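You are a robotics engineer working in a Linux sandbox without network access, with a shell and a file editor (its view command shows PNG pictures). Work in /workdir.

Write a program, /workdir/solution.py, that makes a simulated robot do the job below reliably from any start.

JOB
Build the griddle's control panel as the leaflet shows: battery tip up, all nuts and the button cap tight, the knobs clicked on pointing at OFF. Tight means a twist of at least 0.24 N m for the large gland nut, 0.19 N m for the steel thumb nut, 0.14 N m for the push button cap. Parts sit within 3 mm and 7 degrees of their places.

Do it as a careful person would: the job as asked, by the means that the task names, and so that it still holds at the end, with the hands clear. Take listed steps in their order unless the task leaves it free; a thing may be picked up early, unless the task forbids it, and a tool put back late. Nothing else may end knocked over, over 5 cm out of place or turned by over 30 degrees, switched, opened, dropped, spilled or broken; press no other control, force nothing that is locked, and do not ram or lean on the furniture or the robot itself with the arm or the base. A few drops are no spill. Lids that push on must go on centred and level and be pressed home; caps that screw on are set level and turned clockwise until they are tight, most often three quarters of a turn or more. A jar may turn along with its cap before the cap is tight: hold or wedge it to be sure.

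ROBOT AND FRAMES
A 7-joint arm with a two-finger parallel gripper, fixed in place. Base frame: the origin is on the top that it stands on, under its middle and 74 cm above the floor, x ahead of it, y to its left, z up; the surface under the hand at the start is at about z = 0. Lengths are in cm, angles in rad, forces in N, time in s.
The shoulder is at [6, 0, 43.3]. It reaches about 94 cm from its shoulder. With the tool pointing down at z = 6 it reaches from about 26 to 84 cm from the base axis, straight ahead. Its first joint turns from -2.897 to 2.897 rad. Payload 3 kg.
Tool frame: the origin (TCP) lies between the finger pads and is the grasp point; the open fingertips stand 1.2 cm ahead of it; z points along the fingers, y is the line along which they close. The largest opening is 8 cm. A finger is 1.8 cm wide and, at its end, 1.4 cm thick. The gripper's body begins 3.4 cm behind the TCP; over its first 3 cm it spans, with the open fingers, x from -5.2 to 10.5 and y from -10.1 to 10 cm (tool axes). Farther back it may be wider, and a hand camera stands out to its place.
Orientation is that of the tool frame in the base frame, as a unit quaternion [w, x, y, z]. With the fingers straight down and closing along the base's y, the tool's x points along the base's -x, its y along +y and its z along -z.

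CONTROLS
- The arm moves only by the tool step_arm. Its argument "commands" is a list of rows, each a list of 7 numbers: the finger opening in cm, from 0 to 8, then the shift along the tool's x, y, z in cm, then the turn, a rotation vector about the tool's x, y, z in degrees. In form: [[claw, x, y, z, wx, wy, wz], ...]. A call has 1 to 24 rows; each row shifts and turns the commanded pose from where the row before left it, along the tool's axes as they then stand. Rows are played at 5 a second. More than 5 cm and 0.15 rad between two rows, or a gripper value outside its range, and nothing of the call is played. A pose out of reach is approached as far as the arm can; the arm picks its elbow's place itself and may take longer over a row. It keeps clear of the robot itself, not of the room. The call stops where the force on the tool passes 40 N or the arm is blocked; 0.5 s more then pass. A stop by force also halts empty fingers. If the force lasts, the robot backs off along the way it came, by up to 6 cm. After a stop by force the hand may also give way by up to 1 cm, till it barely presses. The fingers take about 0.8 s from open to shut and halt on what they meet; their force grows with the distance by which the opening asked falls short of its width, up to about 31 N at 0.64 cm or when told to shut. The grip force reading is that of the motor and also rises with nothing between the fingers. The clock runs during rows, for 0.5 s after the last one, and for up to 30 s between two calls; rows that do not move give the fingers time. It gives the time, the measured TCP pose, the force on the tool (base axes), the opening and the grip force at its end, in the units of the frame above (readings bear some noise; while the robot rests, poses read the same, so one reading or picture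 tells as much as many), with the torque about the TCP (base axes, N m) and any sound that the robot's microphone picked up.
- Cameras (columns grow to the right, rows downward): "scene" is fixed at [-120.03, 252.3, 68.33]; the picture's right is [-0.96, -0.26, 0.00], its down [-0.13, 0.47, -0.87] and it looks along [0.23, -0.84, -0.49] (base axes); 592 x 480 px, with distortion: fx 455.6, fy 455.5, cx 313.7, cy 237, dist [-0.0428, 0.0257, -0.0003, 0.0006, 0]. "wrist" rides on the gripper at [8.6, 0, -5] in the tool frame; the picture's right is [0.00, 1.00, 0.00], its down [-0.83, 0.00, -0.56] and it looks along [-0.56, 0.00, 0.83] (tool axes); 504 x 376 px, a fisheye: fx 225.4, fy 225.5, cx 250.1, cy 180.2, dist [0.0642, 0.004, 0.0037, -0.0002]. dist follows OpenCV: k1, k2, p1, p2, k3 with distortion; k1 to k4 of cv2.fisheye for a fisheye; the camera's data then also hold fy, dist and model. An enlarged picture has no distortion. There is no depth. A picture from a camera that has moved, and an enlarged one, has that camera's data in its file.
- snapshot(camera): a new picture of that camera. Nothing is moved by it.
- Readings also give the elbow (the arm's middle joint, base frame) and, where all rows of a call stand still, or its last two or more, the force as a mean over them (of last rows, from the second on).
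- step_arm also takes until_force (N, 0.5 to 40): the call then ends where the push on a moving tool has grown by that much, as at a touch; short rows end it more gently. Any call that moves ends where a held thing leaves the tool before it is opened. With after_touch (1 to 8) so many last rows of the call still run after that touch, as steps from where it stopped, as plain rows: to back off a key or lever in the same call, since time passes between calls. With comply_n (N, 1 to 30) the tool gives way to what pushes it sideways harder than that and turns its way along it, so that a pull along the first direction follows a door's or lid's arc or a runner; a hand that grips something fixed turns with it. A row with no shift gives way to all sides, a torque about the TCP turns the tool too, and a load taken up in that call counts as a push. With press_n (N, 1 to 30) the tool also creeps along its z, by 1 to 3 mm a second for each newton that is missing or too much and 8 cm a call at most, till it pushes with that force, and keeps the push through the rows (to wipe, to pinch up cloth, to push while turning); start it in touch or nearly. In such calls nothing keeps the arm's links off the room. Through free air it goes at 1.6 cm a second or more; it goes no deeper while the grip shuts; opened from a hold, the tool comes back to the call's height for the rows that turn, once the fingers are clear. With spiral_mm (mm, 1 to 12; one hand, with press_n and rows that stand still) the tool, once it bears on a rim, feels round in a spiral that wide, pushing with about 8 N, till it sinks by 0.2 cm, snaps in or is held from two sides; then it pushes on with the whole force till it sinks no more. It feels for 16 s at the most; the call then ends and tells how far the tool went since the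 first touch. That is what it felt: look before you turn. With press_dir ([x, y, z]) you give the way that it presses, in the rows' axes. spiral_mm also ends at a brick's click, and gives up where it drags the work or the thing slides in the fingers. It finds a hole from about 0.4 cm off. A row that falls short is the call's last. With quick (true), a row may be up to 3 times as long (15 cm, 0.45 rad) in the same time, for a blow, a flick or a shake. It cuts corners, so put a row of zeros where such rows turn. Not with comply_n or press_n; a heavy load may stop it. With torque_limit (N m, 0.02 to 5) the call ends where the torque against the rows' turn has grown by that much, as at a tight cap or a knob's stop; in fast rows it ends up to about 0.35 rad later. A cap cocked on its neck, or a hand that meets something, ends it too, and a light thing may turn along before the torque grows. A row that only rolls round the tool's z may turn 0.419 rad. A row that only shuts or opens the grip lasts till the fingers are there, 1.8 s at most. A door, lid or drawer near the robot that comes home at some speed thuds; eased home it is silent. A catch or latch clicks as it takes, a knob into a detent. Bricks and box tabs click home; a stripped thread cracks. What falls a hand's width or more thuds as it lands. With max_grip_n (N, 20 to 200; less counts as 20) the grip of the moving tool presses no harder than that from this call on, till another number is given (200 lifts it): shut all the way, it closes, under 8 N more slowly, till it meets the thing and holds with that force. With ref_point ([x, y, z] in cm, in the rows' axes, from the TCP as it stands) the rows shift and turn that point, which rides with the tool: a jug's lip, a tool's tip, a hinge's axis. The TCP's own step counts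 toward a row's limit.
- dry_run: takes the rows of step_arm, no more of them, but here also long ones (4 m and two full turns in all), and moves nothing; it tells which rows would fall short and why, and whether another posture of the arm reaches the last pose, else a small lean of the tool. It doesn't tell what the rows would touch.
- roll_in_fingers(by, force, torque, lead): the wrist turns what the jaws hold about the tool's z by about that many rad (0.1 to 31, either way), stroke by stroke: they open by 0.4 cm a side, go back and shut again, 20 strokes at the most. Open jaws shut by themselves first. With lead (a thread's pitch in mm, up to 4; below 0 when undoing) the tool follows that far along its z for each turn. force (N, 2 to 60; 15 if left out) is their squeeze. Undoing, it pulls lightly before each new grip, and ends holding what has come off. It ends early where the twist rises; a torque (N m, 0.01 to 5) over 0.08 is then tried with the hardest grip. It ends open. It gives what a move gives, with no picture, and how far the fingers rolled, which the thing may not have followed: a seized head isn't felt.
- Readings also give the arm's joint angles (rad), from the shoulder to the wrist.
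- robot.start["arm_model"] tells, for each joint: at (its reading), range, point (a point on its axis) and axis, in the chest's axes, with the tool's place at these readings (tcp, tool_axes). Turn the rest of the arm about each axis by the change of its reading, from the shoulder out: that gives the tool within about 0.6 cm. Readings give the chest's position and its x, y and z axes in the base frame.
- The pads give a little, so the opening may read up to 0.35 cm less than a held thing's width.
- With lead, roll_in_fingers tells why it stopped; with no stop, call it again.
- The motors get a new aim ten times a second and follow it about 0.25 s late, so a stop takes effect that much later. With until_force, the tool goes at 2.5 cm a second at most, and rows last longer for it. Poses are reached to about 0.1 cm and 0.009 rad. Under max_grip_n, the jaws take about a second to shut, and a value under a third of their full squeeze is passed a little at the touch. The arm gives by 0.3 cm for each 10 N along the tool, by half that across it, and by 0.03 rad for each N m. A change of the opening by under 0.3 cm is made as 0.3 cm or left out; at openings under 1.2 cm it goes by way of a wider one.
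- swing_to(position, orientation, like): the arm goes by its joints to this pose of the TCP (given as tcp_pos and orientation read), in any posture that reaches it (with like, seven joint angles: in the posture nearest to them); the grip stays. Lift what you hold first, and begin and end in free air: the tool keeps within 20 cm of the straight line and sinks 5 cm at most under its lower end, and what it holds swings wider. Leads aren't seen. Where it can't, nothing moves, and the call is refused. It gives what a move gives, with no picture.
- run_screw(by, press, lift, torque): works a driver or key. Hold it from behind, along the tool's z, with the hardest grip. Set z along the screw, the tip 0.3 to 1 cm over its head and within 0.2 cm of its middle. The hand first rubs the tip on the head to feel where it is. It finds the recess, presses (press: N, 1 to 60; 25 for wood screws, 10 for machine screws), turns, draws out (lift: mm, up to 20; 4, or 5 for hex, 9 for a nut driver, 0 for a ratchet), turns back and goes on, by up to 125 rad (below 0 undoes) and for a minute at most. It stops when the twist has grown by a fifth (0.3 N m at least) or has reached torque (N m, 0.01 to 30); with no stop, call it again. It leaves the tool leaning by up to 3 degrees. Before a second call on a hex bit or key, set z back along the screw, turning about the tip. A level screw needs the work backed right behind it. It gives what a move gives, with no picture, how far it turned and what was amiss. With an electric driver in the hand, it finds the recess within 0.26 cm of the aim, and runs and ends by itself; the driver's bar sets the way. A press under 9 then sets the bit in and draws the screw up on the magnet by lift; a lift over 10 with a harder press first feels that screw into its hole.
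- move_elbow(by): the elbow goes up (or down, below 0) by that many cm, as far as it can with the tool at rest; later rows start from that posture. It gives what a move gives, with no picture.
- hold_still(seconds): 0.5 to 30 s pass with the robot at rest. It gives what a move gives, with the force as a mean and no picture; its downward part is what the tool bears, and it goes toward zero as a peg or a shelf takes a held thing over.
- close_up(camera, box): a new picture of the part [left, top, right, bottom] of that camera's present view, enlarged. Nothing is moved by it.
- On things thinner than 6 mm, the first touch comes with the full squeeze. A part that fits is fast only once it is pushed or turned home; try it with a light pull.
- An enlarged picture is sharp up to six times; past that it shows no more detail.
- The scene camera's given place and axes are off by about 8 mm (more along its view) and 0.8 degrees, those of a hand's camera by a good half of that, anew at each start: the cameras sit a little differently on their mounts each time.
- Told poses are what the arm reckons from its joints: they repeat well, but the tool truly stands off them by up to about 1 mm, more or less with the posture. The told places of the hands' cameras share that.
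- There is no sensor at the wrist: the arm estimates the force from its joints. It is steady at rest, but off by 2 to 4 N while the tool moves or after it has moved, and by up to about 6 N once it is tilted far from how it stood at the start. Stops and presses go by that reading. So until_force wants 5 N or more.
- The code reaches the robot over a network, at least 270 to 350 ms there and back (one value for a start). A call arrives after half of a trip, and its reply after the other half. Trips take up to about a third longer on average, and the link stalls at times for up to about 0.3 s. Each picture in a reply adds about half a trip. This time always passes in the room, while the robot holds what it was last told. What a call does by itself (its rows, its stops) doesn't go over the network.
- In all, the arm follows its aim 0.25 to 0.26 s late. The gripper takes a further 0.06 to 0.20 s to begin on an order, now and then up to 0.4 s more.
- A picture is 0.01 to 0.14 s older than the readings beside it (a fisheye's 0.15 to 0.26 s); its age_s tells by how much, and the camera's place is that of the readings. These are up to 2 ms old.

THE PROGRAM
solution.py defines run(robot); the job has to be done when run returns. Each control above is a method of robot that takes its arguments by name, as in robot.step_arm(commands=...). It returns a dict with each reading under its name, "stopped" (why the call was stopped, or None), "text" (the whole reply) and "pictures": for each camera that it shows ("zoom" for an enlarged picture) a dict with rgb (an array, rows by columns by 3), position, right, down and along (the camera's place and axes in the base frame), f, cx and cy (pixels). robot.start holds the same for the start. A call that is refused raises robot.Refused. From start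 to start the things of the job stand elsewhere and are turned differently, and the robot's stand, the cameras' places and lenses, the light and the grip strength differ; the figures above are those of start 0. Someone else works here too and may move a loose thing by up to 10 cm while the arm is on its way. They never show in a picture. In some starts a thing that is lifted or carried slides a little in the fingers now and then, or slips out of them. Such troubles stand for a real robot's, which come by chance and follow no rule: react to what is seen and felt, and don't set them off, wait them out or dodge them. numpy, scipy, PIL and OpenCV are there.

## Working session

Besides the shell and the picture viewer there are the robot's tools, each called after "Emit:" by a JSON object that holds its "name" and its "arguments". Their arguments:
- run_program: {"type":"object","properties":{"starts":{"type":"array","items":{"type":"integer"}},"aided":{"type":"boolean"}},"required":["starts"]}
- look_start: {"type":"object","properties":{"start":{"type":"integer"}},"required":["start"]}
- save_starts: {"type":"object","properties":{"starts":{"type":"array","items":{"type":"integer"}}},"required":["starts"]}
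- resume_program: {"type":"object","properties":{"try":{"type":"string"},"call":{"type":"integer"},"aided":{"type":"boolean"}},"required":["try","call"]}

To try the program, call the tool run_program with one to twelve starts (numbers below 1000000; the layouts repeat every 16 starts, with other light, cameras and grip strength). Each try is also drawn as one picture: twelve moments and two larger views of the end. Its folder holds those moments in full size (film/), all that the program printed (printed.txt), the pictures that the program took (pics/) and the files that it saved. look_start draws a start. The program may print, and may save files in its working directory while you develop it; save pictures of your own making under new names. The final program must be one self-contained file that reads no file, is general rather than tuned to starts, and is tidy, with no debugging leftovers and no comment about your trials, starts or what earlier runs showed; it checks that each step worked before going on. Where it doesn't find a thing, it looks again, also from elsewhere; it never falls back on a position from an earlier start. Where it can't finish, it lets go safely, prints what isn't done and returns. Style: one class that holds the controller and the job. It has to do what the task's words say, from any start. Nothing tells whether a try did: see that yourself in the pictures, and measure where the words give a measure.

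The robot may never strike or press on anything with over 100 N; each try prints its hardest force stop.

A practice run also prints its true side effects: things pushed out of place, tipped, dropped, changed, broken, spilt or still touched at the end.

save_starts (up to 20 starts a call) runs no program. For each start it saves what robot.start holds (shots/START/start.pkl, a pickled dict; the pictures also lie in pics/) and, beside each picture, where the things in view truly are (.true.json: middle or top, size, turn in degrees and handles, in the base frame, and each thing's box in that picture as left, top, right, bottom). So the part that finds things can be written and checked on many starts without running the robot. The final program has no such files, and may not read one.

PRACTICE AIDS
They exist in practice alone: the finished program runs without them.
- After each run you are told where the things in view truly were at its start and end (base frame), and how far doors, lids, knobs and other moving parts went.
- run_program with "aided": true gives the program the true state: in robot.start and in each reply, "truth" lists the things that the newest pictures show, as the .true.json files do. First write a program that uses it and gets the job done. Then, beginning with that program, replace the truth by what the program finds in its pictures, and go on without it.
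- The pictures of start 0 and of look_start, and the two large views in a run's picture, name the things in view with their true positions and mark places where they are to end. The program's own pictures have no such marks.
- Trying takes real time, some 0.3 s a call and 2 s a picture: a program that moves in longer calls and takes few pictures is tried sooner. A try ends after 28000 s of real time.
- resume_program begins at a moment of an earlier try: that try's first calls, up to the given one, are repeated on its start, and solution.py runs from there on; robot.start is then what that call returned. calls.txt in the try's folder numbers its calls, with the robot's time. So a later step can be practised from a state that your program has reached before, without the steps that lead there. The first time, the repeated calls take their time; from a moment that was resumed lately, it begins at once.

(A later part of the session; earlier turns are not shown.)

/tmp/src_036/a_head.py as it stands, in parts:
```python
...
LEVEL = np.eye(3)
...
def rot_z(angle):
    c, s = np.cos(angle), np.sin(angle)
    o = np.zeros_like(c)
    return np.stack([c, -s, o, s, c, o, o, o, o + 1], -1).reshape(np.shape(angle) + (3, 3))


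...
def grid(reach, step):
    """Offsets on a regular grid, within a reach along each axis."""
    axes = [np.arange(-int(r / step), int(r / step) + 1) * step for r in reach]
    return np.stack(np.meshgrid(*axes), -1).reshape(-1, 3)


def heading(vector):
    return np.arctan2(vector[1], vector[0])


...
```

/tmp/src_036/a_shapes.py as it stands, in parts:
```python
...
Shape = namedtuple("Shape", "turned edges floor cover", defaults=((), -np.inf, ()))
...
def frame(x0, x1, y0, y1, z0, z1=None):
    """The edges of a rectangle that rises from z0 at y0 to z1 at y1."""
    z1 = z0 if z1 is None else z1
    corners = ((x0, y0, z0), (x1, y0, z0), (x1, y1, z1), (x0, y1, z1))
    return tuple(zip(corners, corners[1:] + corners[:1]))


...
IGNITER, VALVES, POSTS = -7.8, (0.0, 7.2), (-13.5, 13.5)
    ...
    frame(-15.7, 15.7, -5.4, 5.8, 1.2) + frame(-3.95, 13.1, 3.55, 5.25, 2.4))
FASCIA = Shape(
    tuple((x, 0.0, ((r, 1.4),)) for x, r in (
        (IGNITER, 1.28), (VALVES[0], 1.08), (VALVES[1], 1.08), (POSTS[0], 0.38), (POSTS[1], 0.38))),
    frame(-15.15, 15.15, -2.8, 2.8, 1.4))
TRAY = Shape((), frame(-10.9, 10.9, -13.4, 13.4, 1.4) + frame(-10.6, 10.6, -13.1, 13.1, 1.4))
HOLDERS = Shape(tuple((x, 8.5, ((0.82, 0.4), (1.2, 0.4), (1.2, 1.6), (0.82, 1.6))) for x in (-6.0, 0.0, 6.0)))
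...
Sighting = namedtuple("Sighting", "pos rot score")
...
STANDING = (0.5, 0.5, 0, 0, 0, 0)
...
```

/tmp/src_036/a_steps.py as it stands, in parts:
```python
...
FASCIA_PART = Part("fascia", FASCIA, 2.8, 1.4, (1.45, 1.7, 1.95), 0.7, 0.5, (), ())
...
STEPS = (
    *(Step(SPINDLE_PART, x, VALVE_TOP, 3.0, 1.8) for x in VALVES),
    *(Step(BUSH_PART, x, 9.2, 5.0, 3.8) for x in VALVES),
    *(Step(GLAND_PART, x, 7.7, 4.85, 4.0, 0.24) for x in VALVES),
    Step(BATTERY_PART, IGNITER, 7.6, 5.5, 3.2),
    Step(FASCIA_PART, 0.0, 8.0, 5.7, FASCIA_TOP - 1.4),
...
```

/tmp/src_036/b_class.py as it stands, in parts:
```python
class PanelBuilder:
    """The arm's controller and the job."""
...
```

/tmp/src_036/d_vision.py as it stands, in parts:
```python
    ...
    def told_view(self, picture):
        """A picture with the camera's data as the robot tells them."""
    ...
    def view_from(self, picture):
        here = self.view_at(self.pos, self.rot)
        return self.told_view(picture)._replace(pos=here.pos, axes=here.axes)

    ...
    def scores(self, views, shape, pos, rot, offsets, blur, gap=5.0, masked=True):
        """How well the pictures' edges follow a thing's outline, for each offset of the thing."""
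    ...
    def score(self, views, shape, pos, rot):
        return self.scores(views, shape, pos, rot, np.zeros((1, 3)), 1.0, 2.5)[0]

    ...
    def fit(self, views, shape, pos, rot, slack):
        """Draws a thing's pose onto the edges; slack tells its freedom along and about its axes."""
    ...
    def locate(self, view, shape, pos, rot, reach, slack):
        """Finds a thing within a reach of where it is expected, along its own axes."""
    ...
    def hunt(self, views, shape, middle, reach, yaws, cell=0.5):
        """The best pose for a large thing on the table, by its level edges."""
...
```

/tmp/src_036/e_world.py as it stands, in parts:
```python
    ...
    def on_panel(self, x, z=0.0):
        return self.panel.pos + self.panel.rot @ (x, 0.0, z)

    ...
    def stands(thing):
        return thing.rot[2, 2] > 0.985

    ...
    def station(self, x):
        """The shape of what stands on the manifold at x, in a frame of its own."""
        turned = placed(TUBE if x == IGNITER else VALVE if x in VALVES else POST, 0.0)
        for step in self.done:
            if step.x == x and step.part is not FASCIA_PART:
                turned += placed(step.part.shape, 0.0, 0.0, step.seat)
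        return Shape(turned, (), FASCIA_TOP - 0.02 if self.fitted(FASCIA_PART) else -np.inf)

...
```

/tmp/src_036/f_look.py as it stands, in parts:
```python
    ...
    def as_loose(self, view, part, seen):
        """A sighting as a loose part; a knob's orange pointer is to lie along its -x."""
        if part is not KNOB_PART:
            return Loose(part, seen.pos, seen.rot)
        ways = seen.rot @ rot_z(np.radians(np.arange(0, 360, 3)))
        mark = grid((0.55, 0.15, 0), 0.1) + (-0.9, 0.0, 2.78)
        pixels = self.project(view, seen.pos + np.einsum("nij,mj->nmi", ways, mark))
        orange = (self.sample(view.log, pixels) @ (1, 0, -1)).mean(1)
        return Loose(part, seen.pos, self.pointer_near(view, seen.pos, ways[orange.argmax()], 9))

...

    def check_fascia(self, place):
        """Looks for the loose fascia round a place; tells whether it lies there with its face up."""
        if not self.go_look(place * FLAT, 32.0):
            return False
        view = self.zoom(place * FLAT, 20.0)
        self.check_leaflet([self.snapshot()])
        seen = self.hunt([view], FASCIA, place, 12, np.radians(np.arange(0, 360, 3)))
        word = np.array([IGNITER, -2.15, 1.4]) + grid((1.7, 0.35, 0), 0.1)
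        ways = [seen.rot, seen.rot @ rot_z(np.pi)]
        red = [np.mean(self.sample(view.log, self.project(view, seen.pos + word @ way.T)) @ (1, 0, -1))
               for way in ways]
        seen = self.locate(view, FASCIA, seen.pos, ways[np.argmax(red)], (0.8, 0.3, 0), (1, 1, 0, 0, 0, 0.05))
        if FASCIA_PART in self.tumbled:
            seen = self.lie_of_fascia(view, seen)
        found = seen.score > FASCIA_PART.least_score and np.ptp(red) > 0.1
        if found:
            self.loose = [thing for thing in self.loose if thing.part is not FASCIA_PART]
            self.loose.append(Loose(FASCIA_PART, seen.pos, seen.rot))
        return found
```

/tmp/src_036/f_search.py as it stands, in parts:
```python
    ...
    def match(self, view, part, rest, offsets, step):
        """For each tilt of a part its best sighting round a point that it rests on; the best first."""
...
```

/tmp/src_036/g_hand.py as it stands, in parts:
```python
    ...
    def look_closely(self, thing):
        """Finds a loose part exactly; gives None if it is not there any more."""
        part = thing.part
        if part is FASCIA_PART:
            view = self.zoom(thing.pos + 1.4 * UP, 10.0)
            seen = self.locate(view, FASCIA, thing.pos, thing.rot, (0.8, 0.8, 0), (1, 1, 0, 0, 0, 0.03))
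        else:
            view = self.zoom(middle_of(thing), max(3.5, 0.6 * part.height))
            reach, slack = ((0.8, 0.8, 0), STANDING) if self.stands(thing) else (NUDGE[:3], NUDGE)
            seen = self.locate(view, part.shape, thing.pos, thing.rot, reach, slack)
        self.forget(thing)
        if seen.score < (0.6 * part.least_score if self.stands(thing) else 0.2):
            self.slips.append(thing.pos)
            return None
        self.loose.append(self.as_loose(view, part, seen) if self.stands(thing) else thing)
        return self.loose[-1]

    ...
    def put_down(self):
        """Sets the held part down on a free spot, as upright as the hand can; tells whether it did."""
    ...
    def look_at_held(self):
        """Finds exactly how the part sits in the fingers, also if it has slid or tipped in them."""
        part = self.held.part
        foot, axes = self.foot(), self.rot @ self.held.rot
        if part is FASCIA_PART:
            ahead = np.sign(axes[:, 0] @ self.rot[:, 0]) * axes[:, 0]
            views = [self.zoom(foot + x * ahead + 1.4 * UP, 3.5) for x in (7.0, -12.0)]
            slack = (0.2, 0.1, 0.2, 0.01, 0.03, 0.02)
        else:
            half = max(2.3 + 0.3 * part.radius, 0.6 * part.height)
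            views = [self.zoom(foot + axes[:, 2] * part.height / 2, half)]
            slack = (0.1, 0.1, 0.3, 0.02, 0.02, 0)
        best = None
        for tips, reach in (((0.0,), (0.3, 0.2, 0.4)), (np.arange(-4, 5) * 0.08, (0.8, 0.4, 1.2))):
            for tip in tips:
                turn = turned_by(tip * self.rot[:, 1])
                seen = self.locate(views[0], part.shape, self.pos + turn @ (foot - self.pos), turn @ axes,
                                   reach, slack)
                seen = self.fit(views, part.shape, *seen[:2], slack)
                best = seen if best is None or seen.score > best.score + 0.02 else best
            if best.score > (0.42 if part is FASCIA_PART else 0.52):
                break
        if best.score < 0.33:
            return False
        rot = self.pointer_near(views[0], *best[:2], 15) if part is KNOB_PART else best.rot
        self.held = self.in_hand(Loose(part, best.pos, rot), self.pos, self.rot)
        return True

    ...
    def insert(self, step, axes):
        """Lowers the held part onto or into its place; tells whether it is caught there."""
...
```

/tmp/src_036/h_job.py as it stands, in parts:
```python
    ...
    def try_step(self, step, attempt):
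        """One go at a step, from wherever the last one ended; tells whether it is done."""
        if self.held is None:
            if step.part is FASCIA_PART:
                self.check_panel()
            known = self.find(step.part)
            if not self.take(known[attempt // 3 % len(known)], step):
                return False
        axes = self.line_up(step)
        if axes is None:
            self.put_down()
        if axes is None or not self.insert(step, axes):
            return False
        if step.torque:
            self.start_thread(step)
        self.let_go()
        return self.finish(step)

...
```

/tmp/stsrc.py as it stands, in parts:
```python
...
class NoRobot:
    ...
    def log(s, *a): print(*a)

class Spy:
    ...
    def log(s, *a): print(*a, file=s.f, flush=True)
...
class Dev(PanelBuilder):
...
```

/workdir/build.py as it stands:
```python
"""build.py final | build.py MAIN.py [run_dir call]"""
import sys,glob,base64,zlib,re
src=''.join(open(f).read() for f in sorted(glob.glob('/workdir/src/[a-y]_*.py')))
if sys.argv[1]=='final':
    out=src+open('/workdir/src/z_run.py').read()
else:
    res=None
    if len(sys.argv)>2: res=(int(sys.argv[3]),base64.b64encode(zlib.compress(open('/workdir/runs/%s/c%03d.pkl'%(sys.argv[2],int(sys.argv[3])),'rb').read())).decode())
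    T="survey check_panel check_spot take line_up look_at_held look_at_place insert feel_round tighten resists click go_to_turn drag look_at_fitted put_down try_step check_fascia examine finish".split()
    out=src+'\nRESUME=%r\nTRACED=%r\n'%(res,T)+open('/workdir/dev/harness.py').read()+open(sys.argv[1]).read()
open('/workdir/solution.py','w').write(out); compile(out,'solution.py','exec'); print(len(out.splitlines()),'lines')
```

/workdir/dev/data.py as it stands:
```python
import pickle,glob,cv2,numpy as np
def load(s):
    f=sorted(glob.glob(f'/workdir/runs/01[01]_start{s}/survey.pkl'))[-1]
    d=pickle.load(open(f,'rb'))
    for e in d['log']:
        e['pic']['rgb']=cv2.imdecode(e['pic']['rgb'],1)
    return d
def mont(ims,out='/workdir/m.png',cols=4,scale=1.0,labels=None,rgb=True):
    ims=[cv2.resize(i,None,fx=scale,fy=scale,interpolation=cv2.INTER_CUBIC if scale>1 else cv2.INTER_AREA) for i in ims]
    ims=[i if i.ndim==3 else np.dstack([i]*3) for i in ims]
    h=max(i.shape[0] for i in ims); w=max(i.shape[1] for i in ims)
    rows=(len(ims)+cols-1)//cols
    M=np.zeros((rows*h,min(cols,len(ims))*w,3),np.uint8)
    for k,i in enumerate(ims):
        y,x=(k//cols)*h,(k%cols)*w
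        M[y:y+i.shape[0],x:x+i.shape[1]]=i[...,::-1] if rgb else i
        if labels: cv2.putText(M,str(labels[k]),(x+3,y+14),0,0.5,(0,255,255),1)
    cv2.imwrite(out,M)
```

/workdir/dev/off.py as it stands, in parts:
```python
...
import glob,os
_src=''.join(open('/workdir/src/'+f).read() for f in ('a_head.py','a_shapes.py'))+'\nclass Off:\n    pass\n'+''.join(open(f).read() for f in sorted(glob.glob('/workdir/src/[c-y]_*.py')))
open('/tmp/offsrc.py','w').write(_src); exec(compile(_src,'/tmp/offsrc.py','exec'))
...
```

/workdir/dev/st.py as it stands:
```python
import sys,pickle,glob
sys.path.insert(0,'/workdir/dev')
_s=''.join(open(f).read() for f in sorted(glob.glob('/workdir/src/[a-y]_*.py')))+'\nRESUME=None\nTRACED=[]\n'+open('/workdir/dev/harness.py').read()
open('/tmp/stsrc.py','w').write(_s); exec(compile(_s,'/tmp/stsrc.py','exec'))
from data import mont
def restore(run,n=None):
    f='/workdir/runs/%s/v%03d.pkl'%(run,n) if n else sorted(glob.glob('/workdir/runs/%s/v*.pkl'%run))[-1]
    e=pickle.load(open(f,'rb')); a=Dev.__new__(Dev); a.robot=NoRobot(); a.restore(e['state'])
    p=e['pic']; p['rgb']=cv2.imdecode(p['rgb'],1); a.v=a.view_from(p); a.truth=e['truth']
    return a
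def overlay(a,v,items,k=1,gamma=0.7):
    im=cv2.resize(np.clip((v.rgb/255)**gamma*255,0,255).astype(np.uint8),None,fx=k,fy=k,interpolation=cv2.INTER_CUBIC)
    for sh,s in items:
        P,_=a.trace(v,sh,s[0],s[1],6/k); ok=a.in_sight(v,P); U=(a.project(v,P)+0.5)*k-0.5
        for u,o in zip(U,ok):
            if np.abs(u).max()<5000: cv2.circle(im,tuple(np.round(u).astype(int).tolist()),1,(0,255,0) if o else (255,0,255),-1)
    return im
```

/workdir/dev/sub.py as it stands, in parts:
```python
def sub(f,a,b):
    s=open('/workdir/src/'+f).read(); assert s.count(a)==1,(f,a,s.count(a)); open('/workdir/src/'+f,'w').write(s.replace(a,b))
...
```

```bash
cd /workdir && sed -n 1,58p src/d_vision.py; sed -n '/def zoom/,/^$/p' src/*.py; sed -n '/def lie_of_fascia/,/^$/p' src/*.py; ls runs | grep -E "^0(2[5-9]|3)" | cut -c1-3 | uniq -c | tr '\n' ' '; grep -h -A1 "hunt FASCIA" runs/03[2-8]*/log.txt | grep locate | awk '{d=sqrt($9*$9+$10*$10); if (d>0.3) print}' | cut -c1-120
```

```text
    # ------------------------------------------------------------------ pictures

    def told_view(self, picture):
        """A picture with the camera's data as the robot tells them."""
        axes = np.array([picture["right"], picture["down"], picture["along"]], float).T
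        rgb = np.asarray(picture["rgb"], np.float32)
        return View(rgb, np.log(rgb + 12.0), np.array(picture["position"], float),
                    Rotation.from_matrix(axes).as_matrix(),
                    np.array([picture["f"], picture.get("fy") or picture["f"]]),
                    np.array([picture["cx"], picture["cy"]]),
                    picture["dist"] if picture.get("model") == "fisheye" else None,
                    self.pos, self.rot, self.width, {})

    def view_at(self, pos, rot):
        """How the camera stands with the tool at a pose, by what calibration found out."""
        carry = rot @ self.lens.tool_rot.T
        eye, axes = pos + carry @ (self.lens.pos - self.lens.tool_pos), carry @ self.lens.axes
        return self.lens._replace(pos=eye + axes @ self.mount_error[:3], tool_pos=pos, tool_rot=rot,
                                  axes=axes @ turned_by(self.mount_error[3:]))

    def view_from(self, picture):
        here = self.view_at(self.pos, self.rot)
        return self.told_view(picture)._replace(pos=here.pos, axes=here.axes)

    @staticmethod
    def project(view, points):
        ray = (points - view.pos) @ view.axes
        if view.dist is None:
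            return view.centre + view.focal * ray[..., :2] / np.maximum(ray[..., 2:], 0.01)
        radius = np.hypot(ray[..., :1], ray[..., 1:2]) + 1e-9
        angle = np.minimum(np.arctan2(radius, ray[..., 2:]), 1.4)
        bent = angle * np.polyval([*view.dist[::-1], 1.0], angle ** 2)
        return view.centre + view.focal * ray[..., :2] * bent / radius

    def in_sight(self, view, points):
        """Which points are in the picture and not behind the hand."""
        pixels = self.project(view, points)
        seen = np.all((pixels > 2) & (pixels < np.array(view.rgb.shape[1::-1]) - 3), axis=-1)
        if view.dist is not None:
            seen &= np.linalg.norm(pixels - view.centre, axis=-1) < 1.1 * view.focal[0]
        eye = (view.pos - view.tool_pos) @ view.tool_rot
        ray = (points - view.tool_pos) @ view.tool_rot - eye + 1e-9
        for low, high in self.hand_boxes(view.width)[:5]:
            a, b = (low - eye) / ray, (high - eye) / ray
            enter, leave = np.minimum(a, b).max(-1), np.maximum(a, b).min(-1)
            seen &= (enter > leave) | (leave < 0) | (enter > 0.97)
        return seen

    @staticmethod
    def sample(image, pixels):
        flat = pixels.reshape(-1, 2).astype(np.float32)
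        rows = np.pad(flat, ((0, 1000 - len(flat) % 1000), (0, 0))).reshape(-1, 1000, 2)
        values = cv2.remap(image, rows, None, cv2.INTER_LINEAR, borderMode=cv2.BORDER_REPLICATE)
        depth = image.shape[2]
        return values.reshape(-1, depth)[:len(flat)].reshape(*pixels.shape[:-1], depth)

    @staticmethod
    def zoom(self, point, half):
        """An enlarged picture of what lies within half of a point."""
        view = self.view_at(self.pos, self.rot)
        sides = point + half * np.vstack([-view.axes.T[:2], view.axes.T[:2]])
        left, top, right, bottom = self.project(view, sides)
        size = np.array(view.rgb.shape[1::-1])
        low = np.clip((left[0], top[1]), 0, size - 40)
        high = np.clip((right[0] + 1, bottom[1] + 1), low + 40, size)
        reply = self.robot.close_up(camera="wrist", box=[int(v) for v in (*low, *high)])
        return self.view_from(reply["pictures"]["zoom"])

    def lie_of_fascia(self, view, flat):
        """How a fallen fascia lies, from a picture, a sighting as if it lay flat, and a second look."""
        views, found = [view], []
        if any(self.go_look(flat.pos, 30.0, side * flat.rot[:, 1]) for side in (-10.0, 10.0)):
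            views.append(self.zoom(flat.pos, 19.0))
        sight = (view.pos - flat.pos) / (view.pos - flat.pos)[2]
        layer = grid((1.0, 1.5, 0), 0.25) @ flat.rot.T
        offsets = np.vstack([layer + z * sight for z in np.arange(0, 8, 0.3)])
        for roll, pitch in product(np.arange(-4, 5) * 0.2, (-0.15, -0.05, 0.0, 0.05, 0.15)):
            rot = flat.rot @ turned_by((roll, pitch, 0.0))
            marks = self.scores(views, FASCIA, flat.pos, rot, offsets, 2.0)
            found.append(Sighting(flat.pos + offsets[marks.argmax()], rot, marks.max()))
        found = [self.fit(views, FASCIA, *self.fit(views, FASCIA, pos, rot, TUMBLED)[:2], TUMBLED)
                 for pos, rot, _ in sorted(found, key=lambda seen: -seen.score)[:8]]
        pos, rot, score = max(found, key=lambda seen: seen.score)
        if rot[2, 2] > 0.995:
            pos, rot = pos + 0.7 * (rot[:, 2] - UP), rot_z(heading(rot[:, 0]))
        return Sighting(pos * (FLAT if pos[2] < 0.2 else 1.0), rot, score)

      1 025       1 026       4 027       6 028       6 029       4 030       6 031       8 032       5 033       1 034       1 035       8 036      12 037       1 038      locate FASCIA v289 s0.90 42.22 -15.52 -0.00 d -0.33 -0.32 -0.00 yaw -135.2 tilt 0.0
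     locate FASCIA v330 s0.90 39.04 -10.27 0.00 d 0.07 -0.85 0.00 yaw -84.7 tilt 0.0
     locate FASCIA v343 s0.89 41.08 -12.81 -0.00 d -0.29 -0.28 -0.00 yaw -135.1 tilt 0.0
     locate FASCIA v316 s0.91 37.30 24.99 -0.00 d -0.23 -0.24 -0.00 yaw -92.0 tilt 0.0
     locate FASCIA v283 s0.91 50.63 -5.52 -0.00 d -0.79 -0.84 -0.00 yaw -132.8 tilt 0.0
     locate FASCIA v301 s0.91 40.75 -8.77 0.00 d -1.02 -0.71 0.00 yaw -138.7 tilt 0.0
```

```bash
cd /workdir && cat > dev/holes.py <<'E'
import sys,re,json,os; sys.path.insert(0,'/workdir/dev')
from st import *
HOLES=FASCIA._replace(edges=())
def scan(a,views,pos,rot,reach=9.0,blur=1.0):
    off=grid((reach,0,0),0.05); m=a.scores(views,HOLES,pos,rot,off@rot.T,blur,2.5)
    k=m.argmax(); far=np.abs(off[:,0]-off[k,0])>0.5
    return off[k,0],m[k],m[far].max(),m[np.abs(off[:,0]).argmin()]
if __name__=='__main__':
  rows={}
  for f in sorted(glob.glob('/workdir/runs/03[1-8]_*/log.txt')+glob.glob('/workdir/runs/02[89]_*/log.txt')):
    run=f.split('/')[-2]; ctx=None
    for l in open(f):
        m=re.match(r'> (\w+)',l)
        if m: ctx=m[1]
        m=re.match(r'\s+(locate|fit) FASCIA v(\d+) s(\S+) (\S+) (\S+) (\S+) d.*yaw (\S+) tilt (\S+)',l)
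        if not m or (ctx=='look_at_held' and m[1]=='locate') or float(m[8])>1.0: continue
        try: a=restore(run,int(m[2]))
        except Exception: continue
        pos=np.array([float(m[k]) for k in (4,5,6)]); rot=rot_z(np.radians(float(m[7])))
        r=scan(a,[a.v],pos,rot); rows.setdefault(ctx,[]).append((run,int(m[2]),float(m[3]),*r))
  for c,R in rows.items():
    A=np.array([r[2:] for r in R]); print(c,len(R))
    for name,col in zip(('score','|dx|','best','second','at0'),(A[:,0],abs(A[:,1]),A[:,2],A[:,3],A[:,4])): print('   ',name,np.percentile(col,[0,5,50,95,100]))
    for r in R:
        if abs(r[3])>0.15: print('      ',r[0],r[1],np.array(r[2:]))
E
python dev/holes.py
```

```text
check_fascia 176
    score [0.02 0.23 0.54 0.91 0.92]
    |dx| [0.   0.   0.05 8.45 9.  ]
    best [0.   0.03 0.57 0.78 0.82]
    second [0.   0.02 0.2  0.28 0.34]
    at0 [-0.11 -0.01  0.23  0.78  0.82]
       028_start10 318 [0.63 0.5  0.68 0.23 0.15]
       028_start10 332 [ 0.13 -1.95  0.12  0.1  -0.  ]
       028_start7 317 [ 0.58 -1.35  0.69  0.21 -0.  ]
       029_start60 273 [ 0.55 -2.55  0.65  0.18  0.03]
       031_start0 414 [ 0.36  1.    0.17  0.17 -0.11]
       031_start0 419 [0.25 5.45 0.11 0.1  0.09]
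       031_start0 419 [0.24 5.4  0.12 0.1  0.1 ]
       031_start0 419 [0.24 5.4  0.11 0.1  0.1 ]
       031_start0 425 [ 0.33 -6.1   0.05  0.04  0.01]
       031_start0 430 [0.29 8.95 0.2  0.13 0.09]
       031_start0 436 [ 0.29 -8.4   0.01  0.01 -0.  ]
       031_start0 436 [0.29 5.8  0.01 0.   0.  ]
       031_start0 443 [ 0.32 -5.25  0.05  0.04  0.  ]
       031_start0 443 [ 0.3  -5.65  0.05  0.04  0.  ]
       031_start0 443 [ 0.3  -5.65  0.05  0.04  0.01]
       031_start0 450 [ 0.27 -8.9   0.07  0.07  0.03]
       031_start0 457 [0.28 0.65 0.   0.   0.  ]
       031_start12 537 [ 0.39 -0.65  0.12  0.11  0.1 ]
       031_start12 542 [ 0.53 -4.2   0.18  0.17  0.05]
       031_start12 547 [ 0.34 -4.85  0.05  0.04  0.04]
       031_start12 552 [ 0.22 -1.05  0.13  0.07 -0.01]
       031_start12 558 [0.29 1.85 0.14 0.14 0.13]
       031_start12 564 [ 0.22 -2.5   0.05  0.05  0.01]
       031_start12 569 [ 0.42 -6.5   0.13  0.13  0.12]
       031_start12 574 [0.02 6.25 0.17 0.17 0.13]
       031_start12 574 [ 0.34 -2.4   0.15  0.12  0.07]
       031_start14 459 [ 0.37 -8.    0.1   0.08  0.03]
       031_start14 466 [0.48 7.3  0.17 0.1  0.09]
       031_start14 482 [ 0.43 -6.9   0.09  0.09  0.09]
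       031_start14 487 [0.38 7.05 0.16 0.14 0.05]
       031_start14 499 [ 0.48 -8.1   0.12  0.12  0.03]
       031_start14 531 [0.42 2.3  0.11 0.1  0.03]
       031_start14 548 [0.49 7.85 0.14 0.09 0.06]
       031_start14 564 [0.46 2.   0.14 0.13 0.12]
       031_start14 581 [ 0.49 -0.2   0.15  0.11  0.13]
       031_start14 591 [ 0.23 -7.95  0.06  0.05 -0.04]
       031_start14 599 [ 0.43  7.05  0.02  0.02 -0.05]
       031_start14 605 [ 0.33 -6.95  0.08  0.07  0.04]
       031_start14 610 [ 0.21 -8.1   0.08  0.06 -0.  ]
       031_start14 616 [ 0.38  3.95  0.1   0.07 -0.03]
       031_start14 616 [ 0.33  4.1   0.08  0.07 -0.02]
       031_start14 616 [ 0.34  4.1   0.08  0.07 -0.02]
       031_start14 616 [ 0.34  5.9   0.07  0.07 -0.04]
       031_start14 621 [ 0.29 -2.95  0.01  0.01  0.  ]
       031_start14 633 [0.35 8.9  0.07 0.05 0.  ]
       031_start14 642 [0.33 8.8  0.04 0.03 0.  ]
       031_start14 647 [ 0.29 -8.65  0.01  0.    0.  ]
       031_start14 652 [ 0.34 -5.65  0.07  0.03 -0.  ]
       031_start14 657 [ 0.24 -0.95  0.07  0.06  0.01]
       031_start14 662 [0.36 9.   0.16 0.15 0.07]
       031_start14 696 [ 0.42 -0.25  0.13  0.1   0.11]
       031_start14 701 [0.39 8.6  0.18 0.15 0.13]
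       031_start14 713 [0.48 5.55 0.1  0.09 0.02]
       031_start14 718 [ 0.44 -7.25  0.2   0.2   0.15]
       031_start14 731 [ 0.4   6.7   0.03  0.03 -0.01]
       031_start14 740 [ 0.2   4.75  0.04  0.04 -0.02]
       031_start14 745 [ 0.09 -6.    0.01  0.01 -0.01]
       031_start14 745 [ 0.15 -1.4   0.05  0.05  0.02]
       031_start14 751 [0.39 7.65 0.08 0.07 0.  ]
       031_start14 756 [0.41 3.2  0.08 0.08 0.04]
       031_start14 764 [ 0.35  6.95  0.03  0.03 -0.  ]
       031_start14 777 [ 0.48 -6.35  0.1   0.1   0.05]
       031_start14 784 [ 0.48 -7.1   0.14  0.12  0.08]
       031_start14 789 [0.39 8.7  0.18 0.15 0.15]
       031_start14 801 [ 0.47 -0.2   0.16  0.1   0.13]
       031_start14 808 [ 0.44 -6.95  0.1   0.09  0.03]
       031_start14 813 [0.25 0.5  0.17 0.12 0.14]
       031_start14 818 [0.42 8.15 0.17 0.16 0.16]
       031_start14 830 [0.42 0.4  0.11 0.09 0.08]
       031_start14 840 [0.26 2.05 0.08 0.07 0.06]
       031_start14 848 [ 0.41 -8.45  0.07  0.04  0.01]
       031_start14 858 [ 0.32 -6.05  0.08  0.07  0.01]
       031_start14 863 [ 0.26 -6.35  0.07  0.07  0.01]
       031_start14 870 [ 0.39  3.95  0.08  0.06 -0.02]
       031_start14 870 [ 0.32  3.3   0.09  0.08 -0.01]
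       031_start14 875 [ 0.4   8.45  0.06  0.06 -0.  ]
       031_start14 887 [ 0.29  8.3   0.04  0.02 -0.  ]
slide_fascia 13
    score [0.72 0.83 0.91 0.94 0.95]
    |dx| [0.   0.   0.   0.17 0.35]
    best [0.72 0.73 0.8  0.86 0.86]
    second [0.32 0.33 0.4  0.42 0.42]
    at0 [0.23 0.53 0.8  0.86 0.86]
       028_start7 322 [ 0.72 -0.35  0.8   0.32  0.23]
take 36
    score [0.86 0.87 0.91 0.93 0.94]
    |dx| [0.   0.   0.   0.05 0.1 ]
    best [0.65 0.67 0.77 0.84 0.87]
    second [0.22 0.25 0.3  0.35 0.36]
    at0 [0.65 0.66 0.77 0.84 0.87]
drag 31
    score [0.67 0.85 0.92 0.94 0.96]
    |dx| [0.   0.   0.   0.05 2.7 ]
    best [0.7  0.71 0.81 0.84 0.89]
    second [0.19 0.29 0.38 0.42 0.43]
    at0 [0.03 0.7  0.81 0.84 0.89]
       029_start60 279 [ 0.67 -2.7   0.79  0.19  0.03]
look_at_held 28
    score [0.35 0.49 0.76 0.84 0.86]
    |dx| [0.   0.   0.   0.08 0.1 ]
    best [0.41 0.51 0.6  0.69 0.72]
    second [0.06 0.09 0.22 0.33 0.35]
    at0 [0.41 0.45 0.59 0.69 0.7 ]
look_at_fitted 40
    score [0.03 0.08 0.77 0.81 0.82]
    |dx| [0.   0.   0.05 7.81 8.1 ]
    best [0.13 0.14 0.53 0.61 0.61]
    second [0.1  0.12 0.24 0.31 0.33]
    at0 [-0.08  0.02  0.52  0.61  0.61]
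       031_start0 386 [0.05 7.75 0.13 0.12 0.09]
       031_start0 390 [ 0.1  -7.65  0.22  0.2   0.19]
       031_start0 400 [ 0.09 -7.8   0.14  0.1  -0.03]
       031_start12 521 [ 0.09 -8.1   0.31  0.2   0.2 ]
       031_start12 533 [ 0.13 -4.75  0.26  0.21 -0.08]
       031_start14 437 [ 0.03 -2.35  0.23  0.12  0.1 ]
       031_start14 442 [ 0.24 -7.2   0.27  0.2   0.2 ]
       031_start14 446 [ 0.19 -0.25  0.18  0.17  0.03]
       031_start14 450 [ 0.08 -8.05  0.28  0.15  0.03]
```

```bash
cd /workdir && diff -rq src /tmp/src_036; cat > dev/p37.py <<'E'
import sys,json; sys.path.insert(0,'/workdir/dev')
from st import *
def view37(a,name,width,run='037_start116'):
    f='/workdir/runs/%s/pics/%s'%(run,name); p=json.load(open(f+'.json')); p['rgb']=cv2.imread(f+'.png')[...,::-1]
    a.pos,a.rot,a.width=np.zeros(3),np.eye(3),width
    t=a.told_view(p); L=a.lens
    a.rot=t.axes@L.axes.T@L.tool_rot; a.pos=t.pos-a.rot@L.tool_rot.T@(L.pos-L.tool_pos)
    return a.view_from(p)
if __name__=='__main__':
    from holes import scan
    a=restore('038_start116',301)
    v=view37(a,'370_zoom',5.8)
    s=a.hunt([v],FASCIA,np.array([39.1,-7.8,0]),12,np.radians(np.arange(0,360,3)))
    print('hunt',s.pos,np.degrees(heading(s.rot[:,0])),s.score)
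    for way in (s.rot,s.rot@rot_z(np.pi)): print('  scan',np.array(scan(a,[v],s.pos,way)))
    v2=view37(a,'375_zoom',5.8)
    for way in (s.rot,s.rot@rot_z(np.pi)):
        t=a.locate(v2,FASCIA,s.pos,way,(0.8,0.8,0),(1,1,0,0,0,0.03)); print('close',t.pos,t.score,np.array(scan(a,[v2],t.pos,t.rot)))
    cv2.imwrite('/workdir/m.png',np.hstack([cv2.resize(overlay(a,x,[(FASCIA,s)]),(600,600)) for x in (v,v2)])[...,::-1])
E
python dev/p37.py; python - <<'E'
import glob,re,collections
c=collections.Counter()
for f in sorted(glob.glob('/workdir/runs/0[23][0-9]_*/log.txt')):
    n=0;part=None
    for l in open(f):
        m=re.match(r"> insert \('([^']+)'",l)
        if m: part=m[1]
        if l.startswith('< insert False'): n+=1
        elif l.startswith('< insert True'): c[(n,part if n else '')]+=1; n=0
print(sorted(c.items()))
E
```

```text
     hunt FASCIA v0 s0.83 38.39 -11.51 -0.00 d -0.71 -3.71 -0.00 yaw 39.4 tilt 0.0
hunt [ 38.39 -11.51  -0.  ] 39.431188387593515 0.8257262760396955
  scan [0.05 0.46 0.37 0.46]
  scan [0.   0.75 0.27 0.75]
     locate FASCIA v0 s0.76 38.70 -11.31 -0.00 d 0.31 0.19 -0.00 yaw 39.4 tilt 0.0
close [ 38.7  -11.31  -0.  ] 0.757864922755843 [-7.55  0.45  0.38  0.33]
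     locate FASCIA v0 s0.88 38.48 -11.49 -0.00 d 0.09 0.01 -0.00 yaw -140.6 tilt 0.0
close [ 38.48 -11.49  -0.  ] 0.8833483831787875 [0.05 0.77 0.27 0.74]
[((0, ''), 606)]
```

View /workdir/m.png

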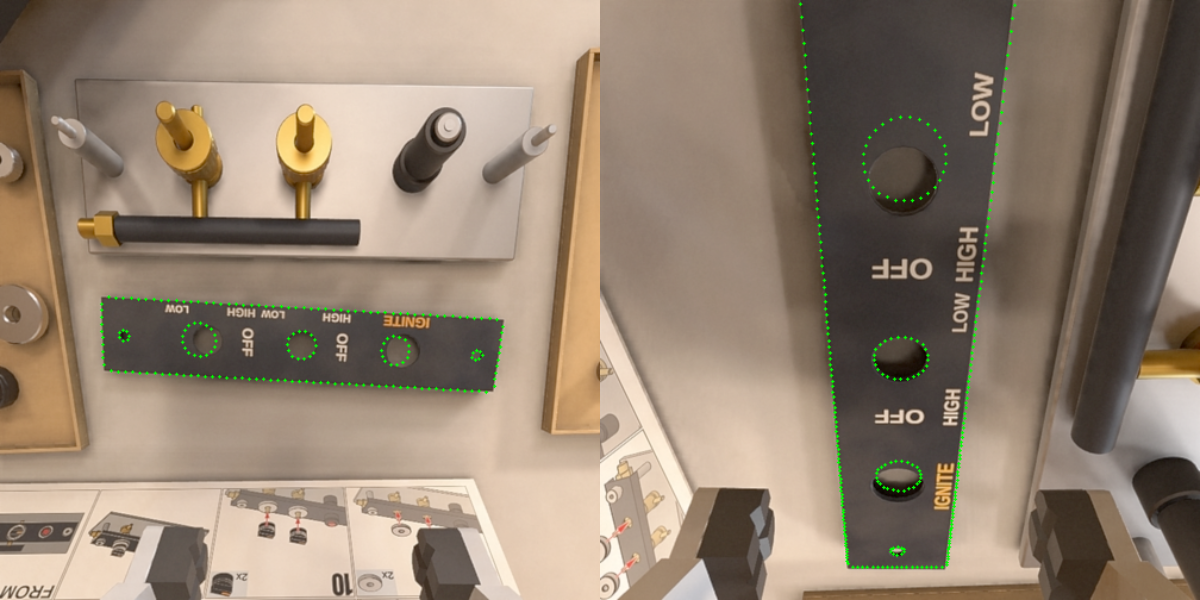

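```bash
cd /workdir && cat > /tmp/t1.py <<'E'
import sys; sys.path.insert(0,'/workdir/dev')
from p37 import *
from holes import scan
a=restore('038_start116',313); print('panel',a.panel.pos,np.degrees(heading(a.panel.rot[:,0])))
v=view37(a,'375_zoom',6.6); print('pre-grasp tool',a.pos,np.degrees(heading(a.rot[:,0])), 'fascia in tool',(np.array([38.48,-11.49,0])-a.pos)@a.rot)
ims=[]
for names in (('383_zoom','384_zoom','385_zoom'),('397_zoom','398_zoom','399_zoom'),('426_zoom','427_zoom','428_zoom')):
    views=[view37(a,n,5.59) for n in names]
    print('tool',a.pos,np.degrees(heading(a.rot[:,0])),a.rot[:,2])
    axes=rot_z(heading(a.rot[:,0])); best=None
    for z in (1.45,1.7,1.95):
      for x in (-3.0,):
        foot=a.pos+a.rot@(x,0,z)
        s=PanelBuilder.locate(a,views[0],FASCIA,foot,axes,(0.8,0.3,0.5),(0.2,0.1,0.2,0.01,0.03,0.02)); s=PanelBuilder.fit(a,views[:2],FASCIA,*s[:2],(0.2,0.1,0.2,0.01,0.03,0.02))
        print('  z',z,'held',(s.pos-a.pos)@a.rot,'foot',s.pos,'score %.2f'%s.score,'yaw %.1f'%np.degrees(heading(s.rot[:,0])),s.rot[:,2],'in panel',(s.pos-a.panel.pos)@a.panel.rot)
        if best is None or s.score>best.score: best=s
    a.done=list(STEPS[:7])
    t=a.locate(views[2],a.station(7.2),a.on_panel(7.2),LEVEL,(0.8,0.8,0),STANDING)
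    ims.append(np.hstack([cv2.resize(overlay(a,x,[(FASCIA,best)]),(450,450)) for x in views[:2]]+[cv2.resize(overlay(a,views[2],[(a.station(7.2),t)]),(450,450))]))
cv2.imwrite('/workdir/m.png',np.vstack(ims[:2])[...,::-1])
E
python /tmp/t1.py
```

```text
panel [30.14 -2.23 -0.  ] -138.14530419042032
pre-grasp tool [ 36.36 -13.3   11.18] -140.6131494186959 fascia in tool [-2.76  0.1  11.18]
tool [36.67 -9.73 15.05] -138.23178629961686 [ 0. -0. -1.]
     fit FASCIA v0 s0.38 38.80 -7.86 13.26 d 0.03 -0.06 0.03 yaw -138.7 tilt 0.1
  z 1.45 held [-2.85 -0.03  1.77] foot [38.81 -7.86 13.28] score 0.60 yaw -138.7 [-0. -0.  1.] in panel [-2.7   9.98 13.28]
     fit FASCIA v0 s0.38 38.80 -7.86 13.27 d 0.03 -0.06 0.01 yaw -138.7 tilt 0.1
  z 1.7 held [-2.85 -0.03  1.77] foot [38.81 -7.86 13.28] score 0.60 yaw -138.7 [-0.  0.  1.] in panel [-2.7   9.98 13.28]
     fit FASCIA v0 s0.38 38.80 -7.86 13.27 d 0.03 -0.06 0.03 yaw -138.7 tilt 0.1
  z 1.95 held [-2.85 -0.03  1.77] foot [38.81 -7.86 13.28] score 0.60 yaw -138.7 [-0. -0.  1.] in panel [-2.7   9.98 13.28]
     locate station v0 s0.71 24.74 -7.00 -0.00 d -0.04 0.04 0.00 yaw -0.0 tilt 0.0
tool [ 38.04 -11.18  15.07] -137.931937418611 [-0. -0. -1.]
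     fit FASCIA v0 s0.38 40.16 -9.30 13.26 d 0.03 -0.07 -0.03 yaw -138.4 tilt 0.2
  z 1.45 held [-2.85 -0.02  1.78] foot [40.16 -9.29 13.28] score 0.60 yaw -138.4 [-0.  0.  1.] in panel [-2.76 11.94 13.28]
     fit FASCIA v0 s0.38 40.16 -9.30 13.26 d 0.03 -0.07 -0.01 yaw -138.4 tilt 0.2
  z 1.7 held [-2.85 -0.02  1.78] foot [40.16 -9.29 13.28] score 0.60 yaw -138.4 [-0.  0.  1.] in panel [-2.76 11.94 13.28]
     fit FASCIA v0 s0.38 40.16 -9.30 13.26 d 0.03 -0.07 -0.03 yaw -138.4 tilt 0.2
  z 1.95 held [-2.85 -0.02  1.78] foot [40.16 -9.29 13.28] score 0.60 yaw -138.3 [-0.  0.  1.] in panel [-2.76 11.94 13.28]
     locate station v0 s0.74 24.73 -6.99 -0.00 d -0.05 0.05 0.00 yaw 0.0 tilt 0.0
tool [ 37.86 -11.33  15.1 ] -137.68696440813937 [ 0.01  0.   -1.  ]
     fit FASCIA v0 s0.38 39.98 -9.44 13.30 d 0.02 -0.07 -0.01 yaw -138.1 tilt 0.1
  z 1.45 held [-2.83 -0.02  1.8 ] foot [39.98 -9.44 13.32] score 0.60 yaw -138.1 [-0. -0.  1.] in panel [-2.52 11.93 13.32]
     fit FASCIA v0 s0.38 39.98 -9.44 13.30 d 0.02 -0.08 0.01 yaw -138.1 tilt 0.0
  z 1.7 held [-2.83 -0.02  1.8 ] foot [39.98 -9.44 13.32] score 0.60 yaw -138.1 [-0. -0.  1.] in panel [-2.52 11.93 13.32]
     fit FASCIA v0 s0.38 39.98 -9.44 13.30 d 0.02 -0.08 -0.00 yaw -138.1 tilt 0.1
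  z 1.95 held [-2.83 -0.02  1.8 ] foot [39.98 -9.44 13.32] score 0.60 yaw -138.1 [-0. -0.  1.] in panel [-2.52 11.93 13.32]
     locate station v0 s0.74 24.77 -7.01 -0.00 d -0.01 0.03 0.00 yaw 0.0 tilt 0.0
```

View /workdir/m.png

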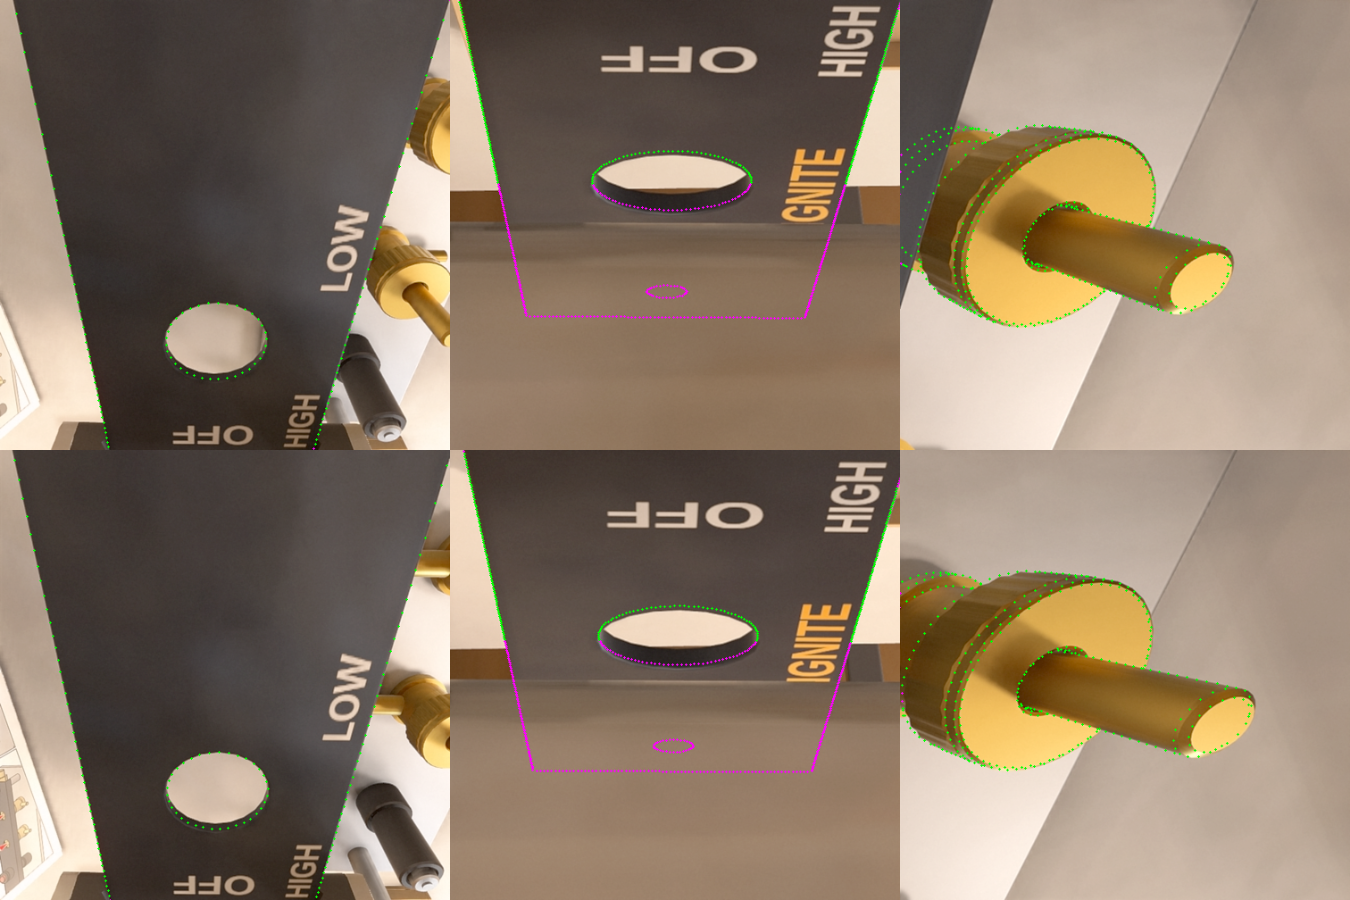

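```bash
cd /workdir && cat dev/sub.py && python - <<'E'
import sys; sys.path.insert(0,'dev')
from sub import sub
sub('a_shapes.py','''FASCIA = Shape(
    tuple((x, 0.0, ((r, 1.4),)) for x, r in (
        (IGNITER, 1.28), (VALVES[0], 1.08), (VALVES[1], 1.08), (POSTS[0], 0.38), (POSTS[1], 0.38))),
    frame(-15.15, 15.15, -2.8, 2.8, 1.4))
''','''FASCIA_HOLES = Shape(tuple((x, 0.0, ((r, 1.4),)) for x, r in (
    (IGNITER, 1.28), (VALVES[0], 1.08), (VALVES[1], 1.08), (POSTS[0], 0.38), (POSTS[1], 0.38))))
FASCIA = FASCIA_HOLES._replace(edges=frame(-15.15, 15.15, -2.8, 2.8, 1.4))
''')
sub('f_look.py','''    def check_fascia(self, place):
''','''    def slide_to_holes(self, view, seen):
        """The fascia's long edges fit anywhere along them; its holes, if they show, tell where it lies."""
        offsets = grid((8.0, 0, 0), 0.05) @ seen.rot.T
        marks = np.max([self.scores([view], FASCIA_HOLES, seen.pos, seen.rot @ rot_z(turn), offsets, 1.0, 2.5)
                        for turn in (0.0, np.pi)], axis=0)
        return seen._replace(pos=seen.pos + offsets[marks.argmax()]) if marks.max() > 0.4 else seen

    def lacks_holes(self, part, views, seen):
        return part is FASCIA_PART and self.score(views, FASCIA_HOLES, seen.pos, seen.rot) < 0.2

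    def check_fascia(self, place):
''')
sub('f_look.py','''np.radians(np.arange(0, 360, 3)))
        word =''','''np.radians(np.arange(0, 360, 3)))
        seen = self.slide_to_holes(view, seen)
        word =''')
sub('g_hand.py','''        if seen.score < (0.6 * part.least_score if self.stands(thing) else 0.2):
''','''        least = 0.6 * part.least_score if self.stands(thing) else 0.2
        if seen.score < least or self.stands(thing) and self.lacks_holes(part, [view], seen):
''')
sub('g_hand.py','''        if best.score < 0.33:
            return False
''','''        if best.score < 0.33 or self.lacks_holes(part, views, best):
            return False
''')
sub('h_job.py','''        if axes is None:
            self.put_down()
        if axes is None or not self.insert(step, axes):
            return False
''','''        if axes is None or not self.insert(step, axes):
            if axes is None or attempt % 2:
                self.put_down()
            return False
''')
E
cat > /tmp/t2.py <<'E'
import sys,re; sys.path.insert(0,'/workdir/dev')
from p37 import *
Dev.show=lambda *a,**k:None
# the failed try
a=restore('038_start116',301); v=view37(a,'370_zoom',5.8); true=np.array([38.42,-11.5,0]); R=rot_z(np.radians(-140.6))
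for d in (-7,-4,-2.7,-1,1,2.7,4,7):
    print(d,[np.round(np.linalg.norm(a.slide_to_holes(v,Sighting(true+d*R[:,0],R@rot_z(t),0)).pos-true),2) for t in (0,np.pi)],end='; ')
v=view37(a,'375_zoom',5.8); s=a.locate(v,FASCIA,true+2.7*R[:,0],R,(0.8,0.8,0),(1,1,0,0,0,0.03)); print('\nclose',s.score,a.score([v],FASCIA_HOLES,*s[:2]))
views=[view37(a,n,5.59) for n in ('383_zoom','384_zoom')]; axes=rot_z(heading(a.rot[:,0])); sl=(0.2,0.1,0.2,0.01,0.03,0.02)
for x in (-0.1,-2.85):
    s=a.locate(views[0],FASCIA,a.pos+a.rot@(x,0,1.75),axes,(0.3,0.2,0.4),sl); s=a.fit(views,FASCIA,*s[:2],sl); print('held',x,s.score,a.score(views,FASCIA_HOLES,*s[:2]))
# logged tries
H=[];C=[]
for f in sorted(glob.glob('/workdir/runs/03[0-8]_*/log.txt')+glob.glob('/workdir/runs/02[6-9]_*/log.txt')):
    run=f.split('/')[-2]; ctx=None; L=open(f).read().splitlines()
    for i,l in enumerate(L):
        m=re.match(r'> (\w+)',l)
        if m: ctx=m[1]
        m=re.match(r'\s+(locate|fit|hunt) FASCIA v(\d+) s(\S+) (\S+) (\S+) (\S+) d.*yaw (\S+) tilt (\S+)',l)
        if not m: continue
        try:
          if ctx=='look_at_held' and m[1]=='fit' and L[i+1].startswith('< look_at_held True'):
            n=int(m[2]); a=restore(run,n); b=restore(run,n+1); rot=a.rot@a.held.rot; vs=[a.v,b.v]
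            s=a.fit(vs,FASCIA,np.array([float(m[k]) for k in (4,5,6)]),rot,sl); H.append((round(a.score(vs,FASCIA_HOLES,*s[:2]),2),run,n,m[3]))
          if ctx=='check_fascia' and m[1]=='hunt':
            a=restore(run,int(m[2])); s=Sighting(np.array([float(m[k]) for k in (4,5,6)]),rot_z(np.radians(float(m[7]))),0)
            t=a.slide_to_holes(a.v,s); C.append((round(np.linalg.norm(t.pos-s.pos),2),run,int(m[2]),m[3],round(a.locate(a.v,FASCIA,*t[:2],(0.8,0.3,0),(1,1,0,0,0,0.05)).score,2)))
        except FileNotFoundError: pass
print(len(H),sorted(H)[:6]); print(len(C),[c for c in C if c[0]>0.25])
E
python /tmp/t2.py
```

```text
def sub(f,a,b):
    s=open('/workdir/src/'+f).read(); assert s.count(a)==1,(f,a,s.count(a)); open('/workdir/src/'+f,'w').write(s.replace(a,b))
def between(f,a,b,new):
    s=open('/workdir/src/'+f).read(); i=s.index(a); j=s.index(b,i) if b else len(s); open('/workdir/src/'+f,'w').write(s[:i]+new+s[j:])
-7 [np.float64(0.05), np.float64(0.05)]; -4 [np.float64(0.05), np.float64(0.05)]; -2.7 [np.float64(0.05), np.float64(0.05)]; -1 [np.float64(0.05), np.float64(0.05)]; 1 [np.float64(0.05), np.float64(0.05)]; 2.7 [np.float64(0.05), np.float64(0.05)]; 4 [np.float64(0.05), np.float64(0.05)]; 7 [np.float64(0.05), np.float64(0.05)]; 
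close 0.5969357747980956 0.054180774133117046
held -0.1 0.5209494289924292 0.05689108789756035
held -2.85 0.5768618932206193 0.2670239476979473
41 [(np.float64(0.08), '029_start63', 286, '0.13'), (np.float64(0.14), '027_start37', 410, '0.16'), (np.float64(0.37), '027_start37', 414, '0.43'), (np.float64(0.46), '036_start115', 328, '0.75'), (np.float64(0.47), '033_start7', 654, '0.75'), (np.float64(0.48), '031_start15', 336, '0.60')]
179 [(np.float64(0.85), '027_start37', 364, '0.92', np.float64(0.92)), (np.float64(0.4), '027_start40', 321, '0.92', np.float64(0.92)), (np.float64(0.3), '028_start1', 346, '0.91', np.float64(0.91)), (np.float64(0.5), '028_start10', 318, '0.88', np.float64(0.88)), (np.float64(0.3), '028_start4', 58, '0.92', np.float64(0.92)), (np.float64(1.35), '028_start7', 317, '0.89', np.float64(0.89)), (np.float64(1.35), '029_start53', 277, '0.88', np.float64(0.88)), (np.float64(0.4), '029_start63', 269, '0.89', np.float64(0.89)), (np.float64(0.8), '030_start8', 56, '0.84', np.float64(0.84)), (np.float64(0.45), '031_start12', 491, '0.88', np.float64(0.88)), (np.float64(0.4), '031_start5', 633, '0.90', np.float64(0.9)), (np.float64(1.25), '031_start5', 647, '0.86', np.float64(0.86)), (np.float64(0.45), '032_start100', 289, '0.90', np.float64(0.9)), (np.float64(0.85), '032_start106', 330, '0.82', np.float64(0.82)), (np.float64(0.35), '033_start15', 343, '0.89', np.float64(0.89)), (np.float64(1.15), '036_start114', 283, '0.91', np.float64(0.91)), (np.float64(1.25), '038_start116', 301, '0.91', np.float64(0.91))]
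```

```bash
cd /workdir && python - <<'E'
import sys; sys.path.insert(0,'dev')
from sub import sub
sub('f_look.py','''    def lacks_holes(self, part, views, seen):
        return part is FASCIA_PART and self.score(views, FASCIA_HOLES, seen.pos, seen.rot) < 0.2
''','''    def lacks_holes(self, part, views, seen):
        """Whether a sighting is of the fascia, and its holes are not where they should be."""
        return part is FASCIA_PART and self.score(views, FASCIA_HOLES, seen.pos, seen.rot) < 0.15
''')
E
python build.py final && python dev/unused.py && awk 'length>110' solution.py; rm -rf /tmp/src_039; cp -r src /tmp/src_039; python build.py dev/full.py
```

```text
2018 lines
never read set()
never set set()
2155 lines
```

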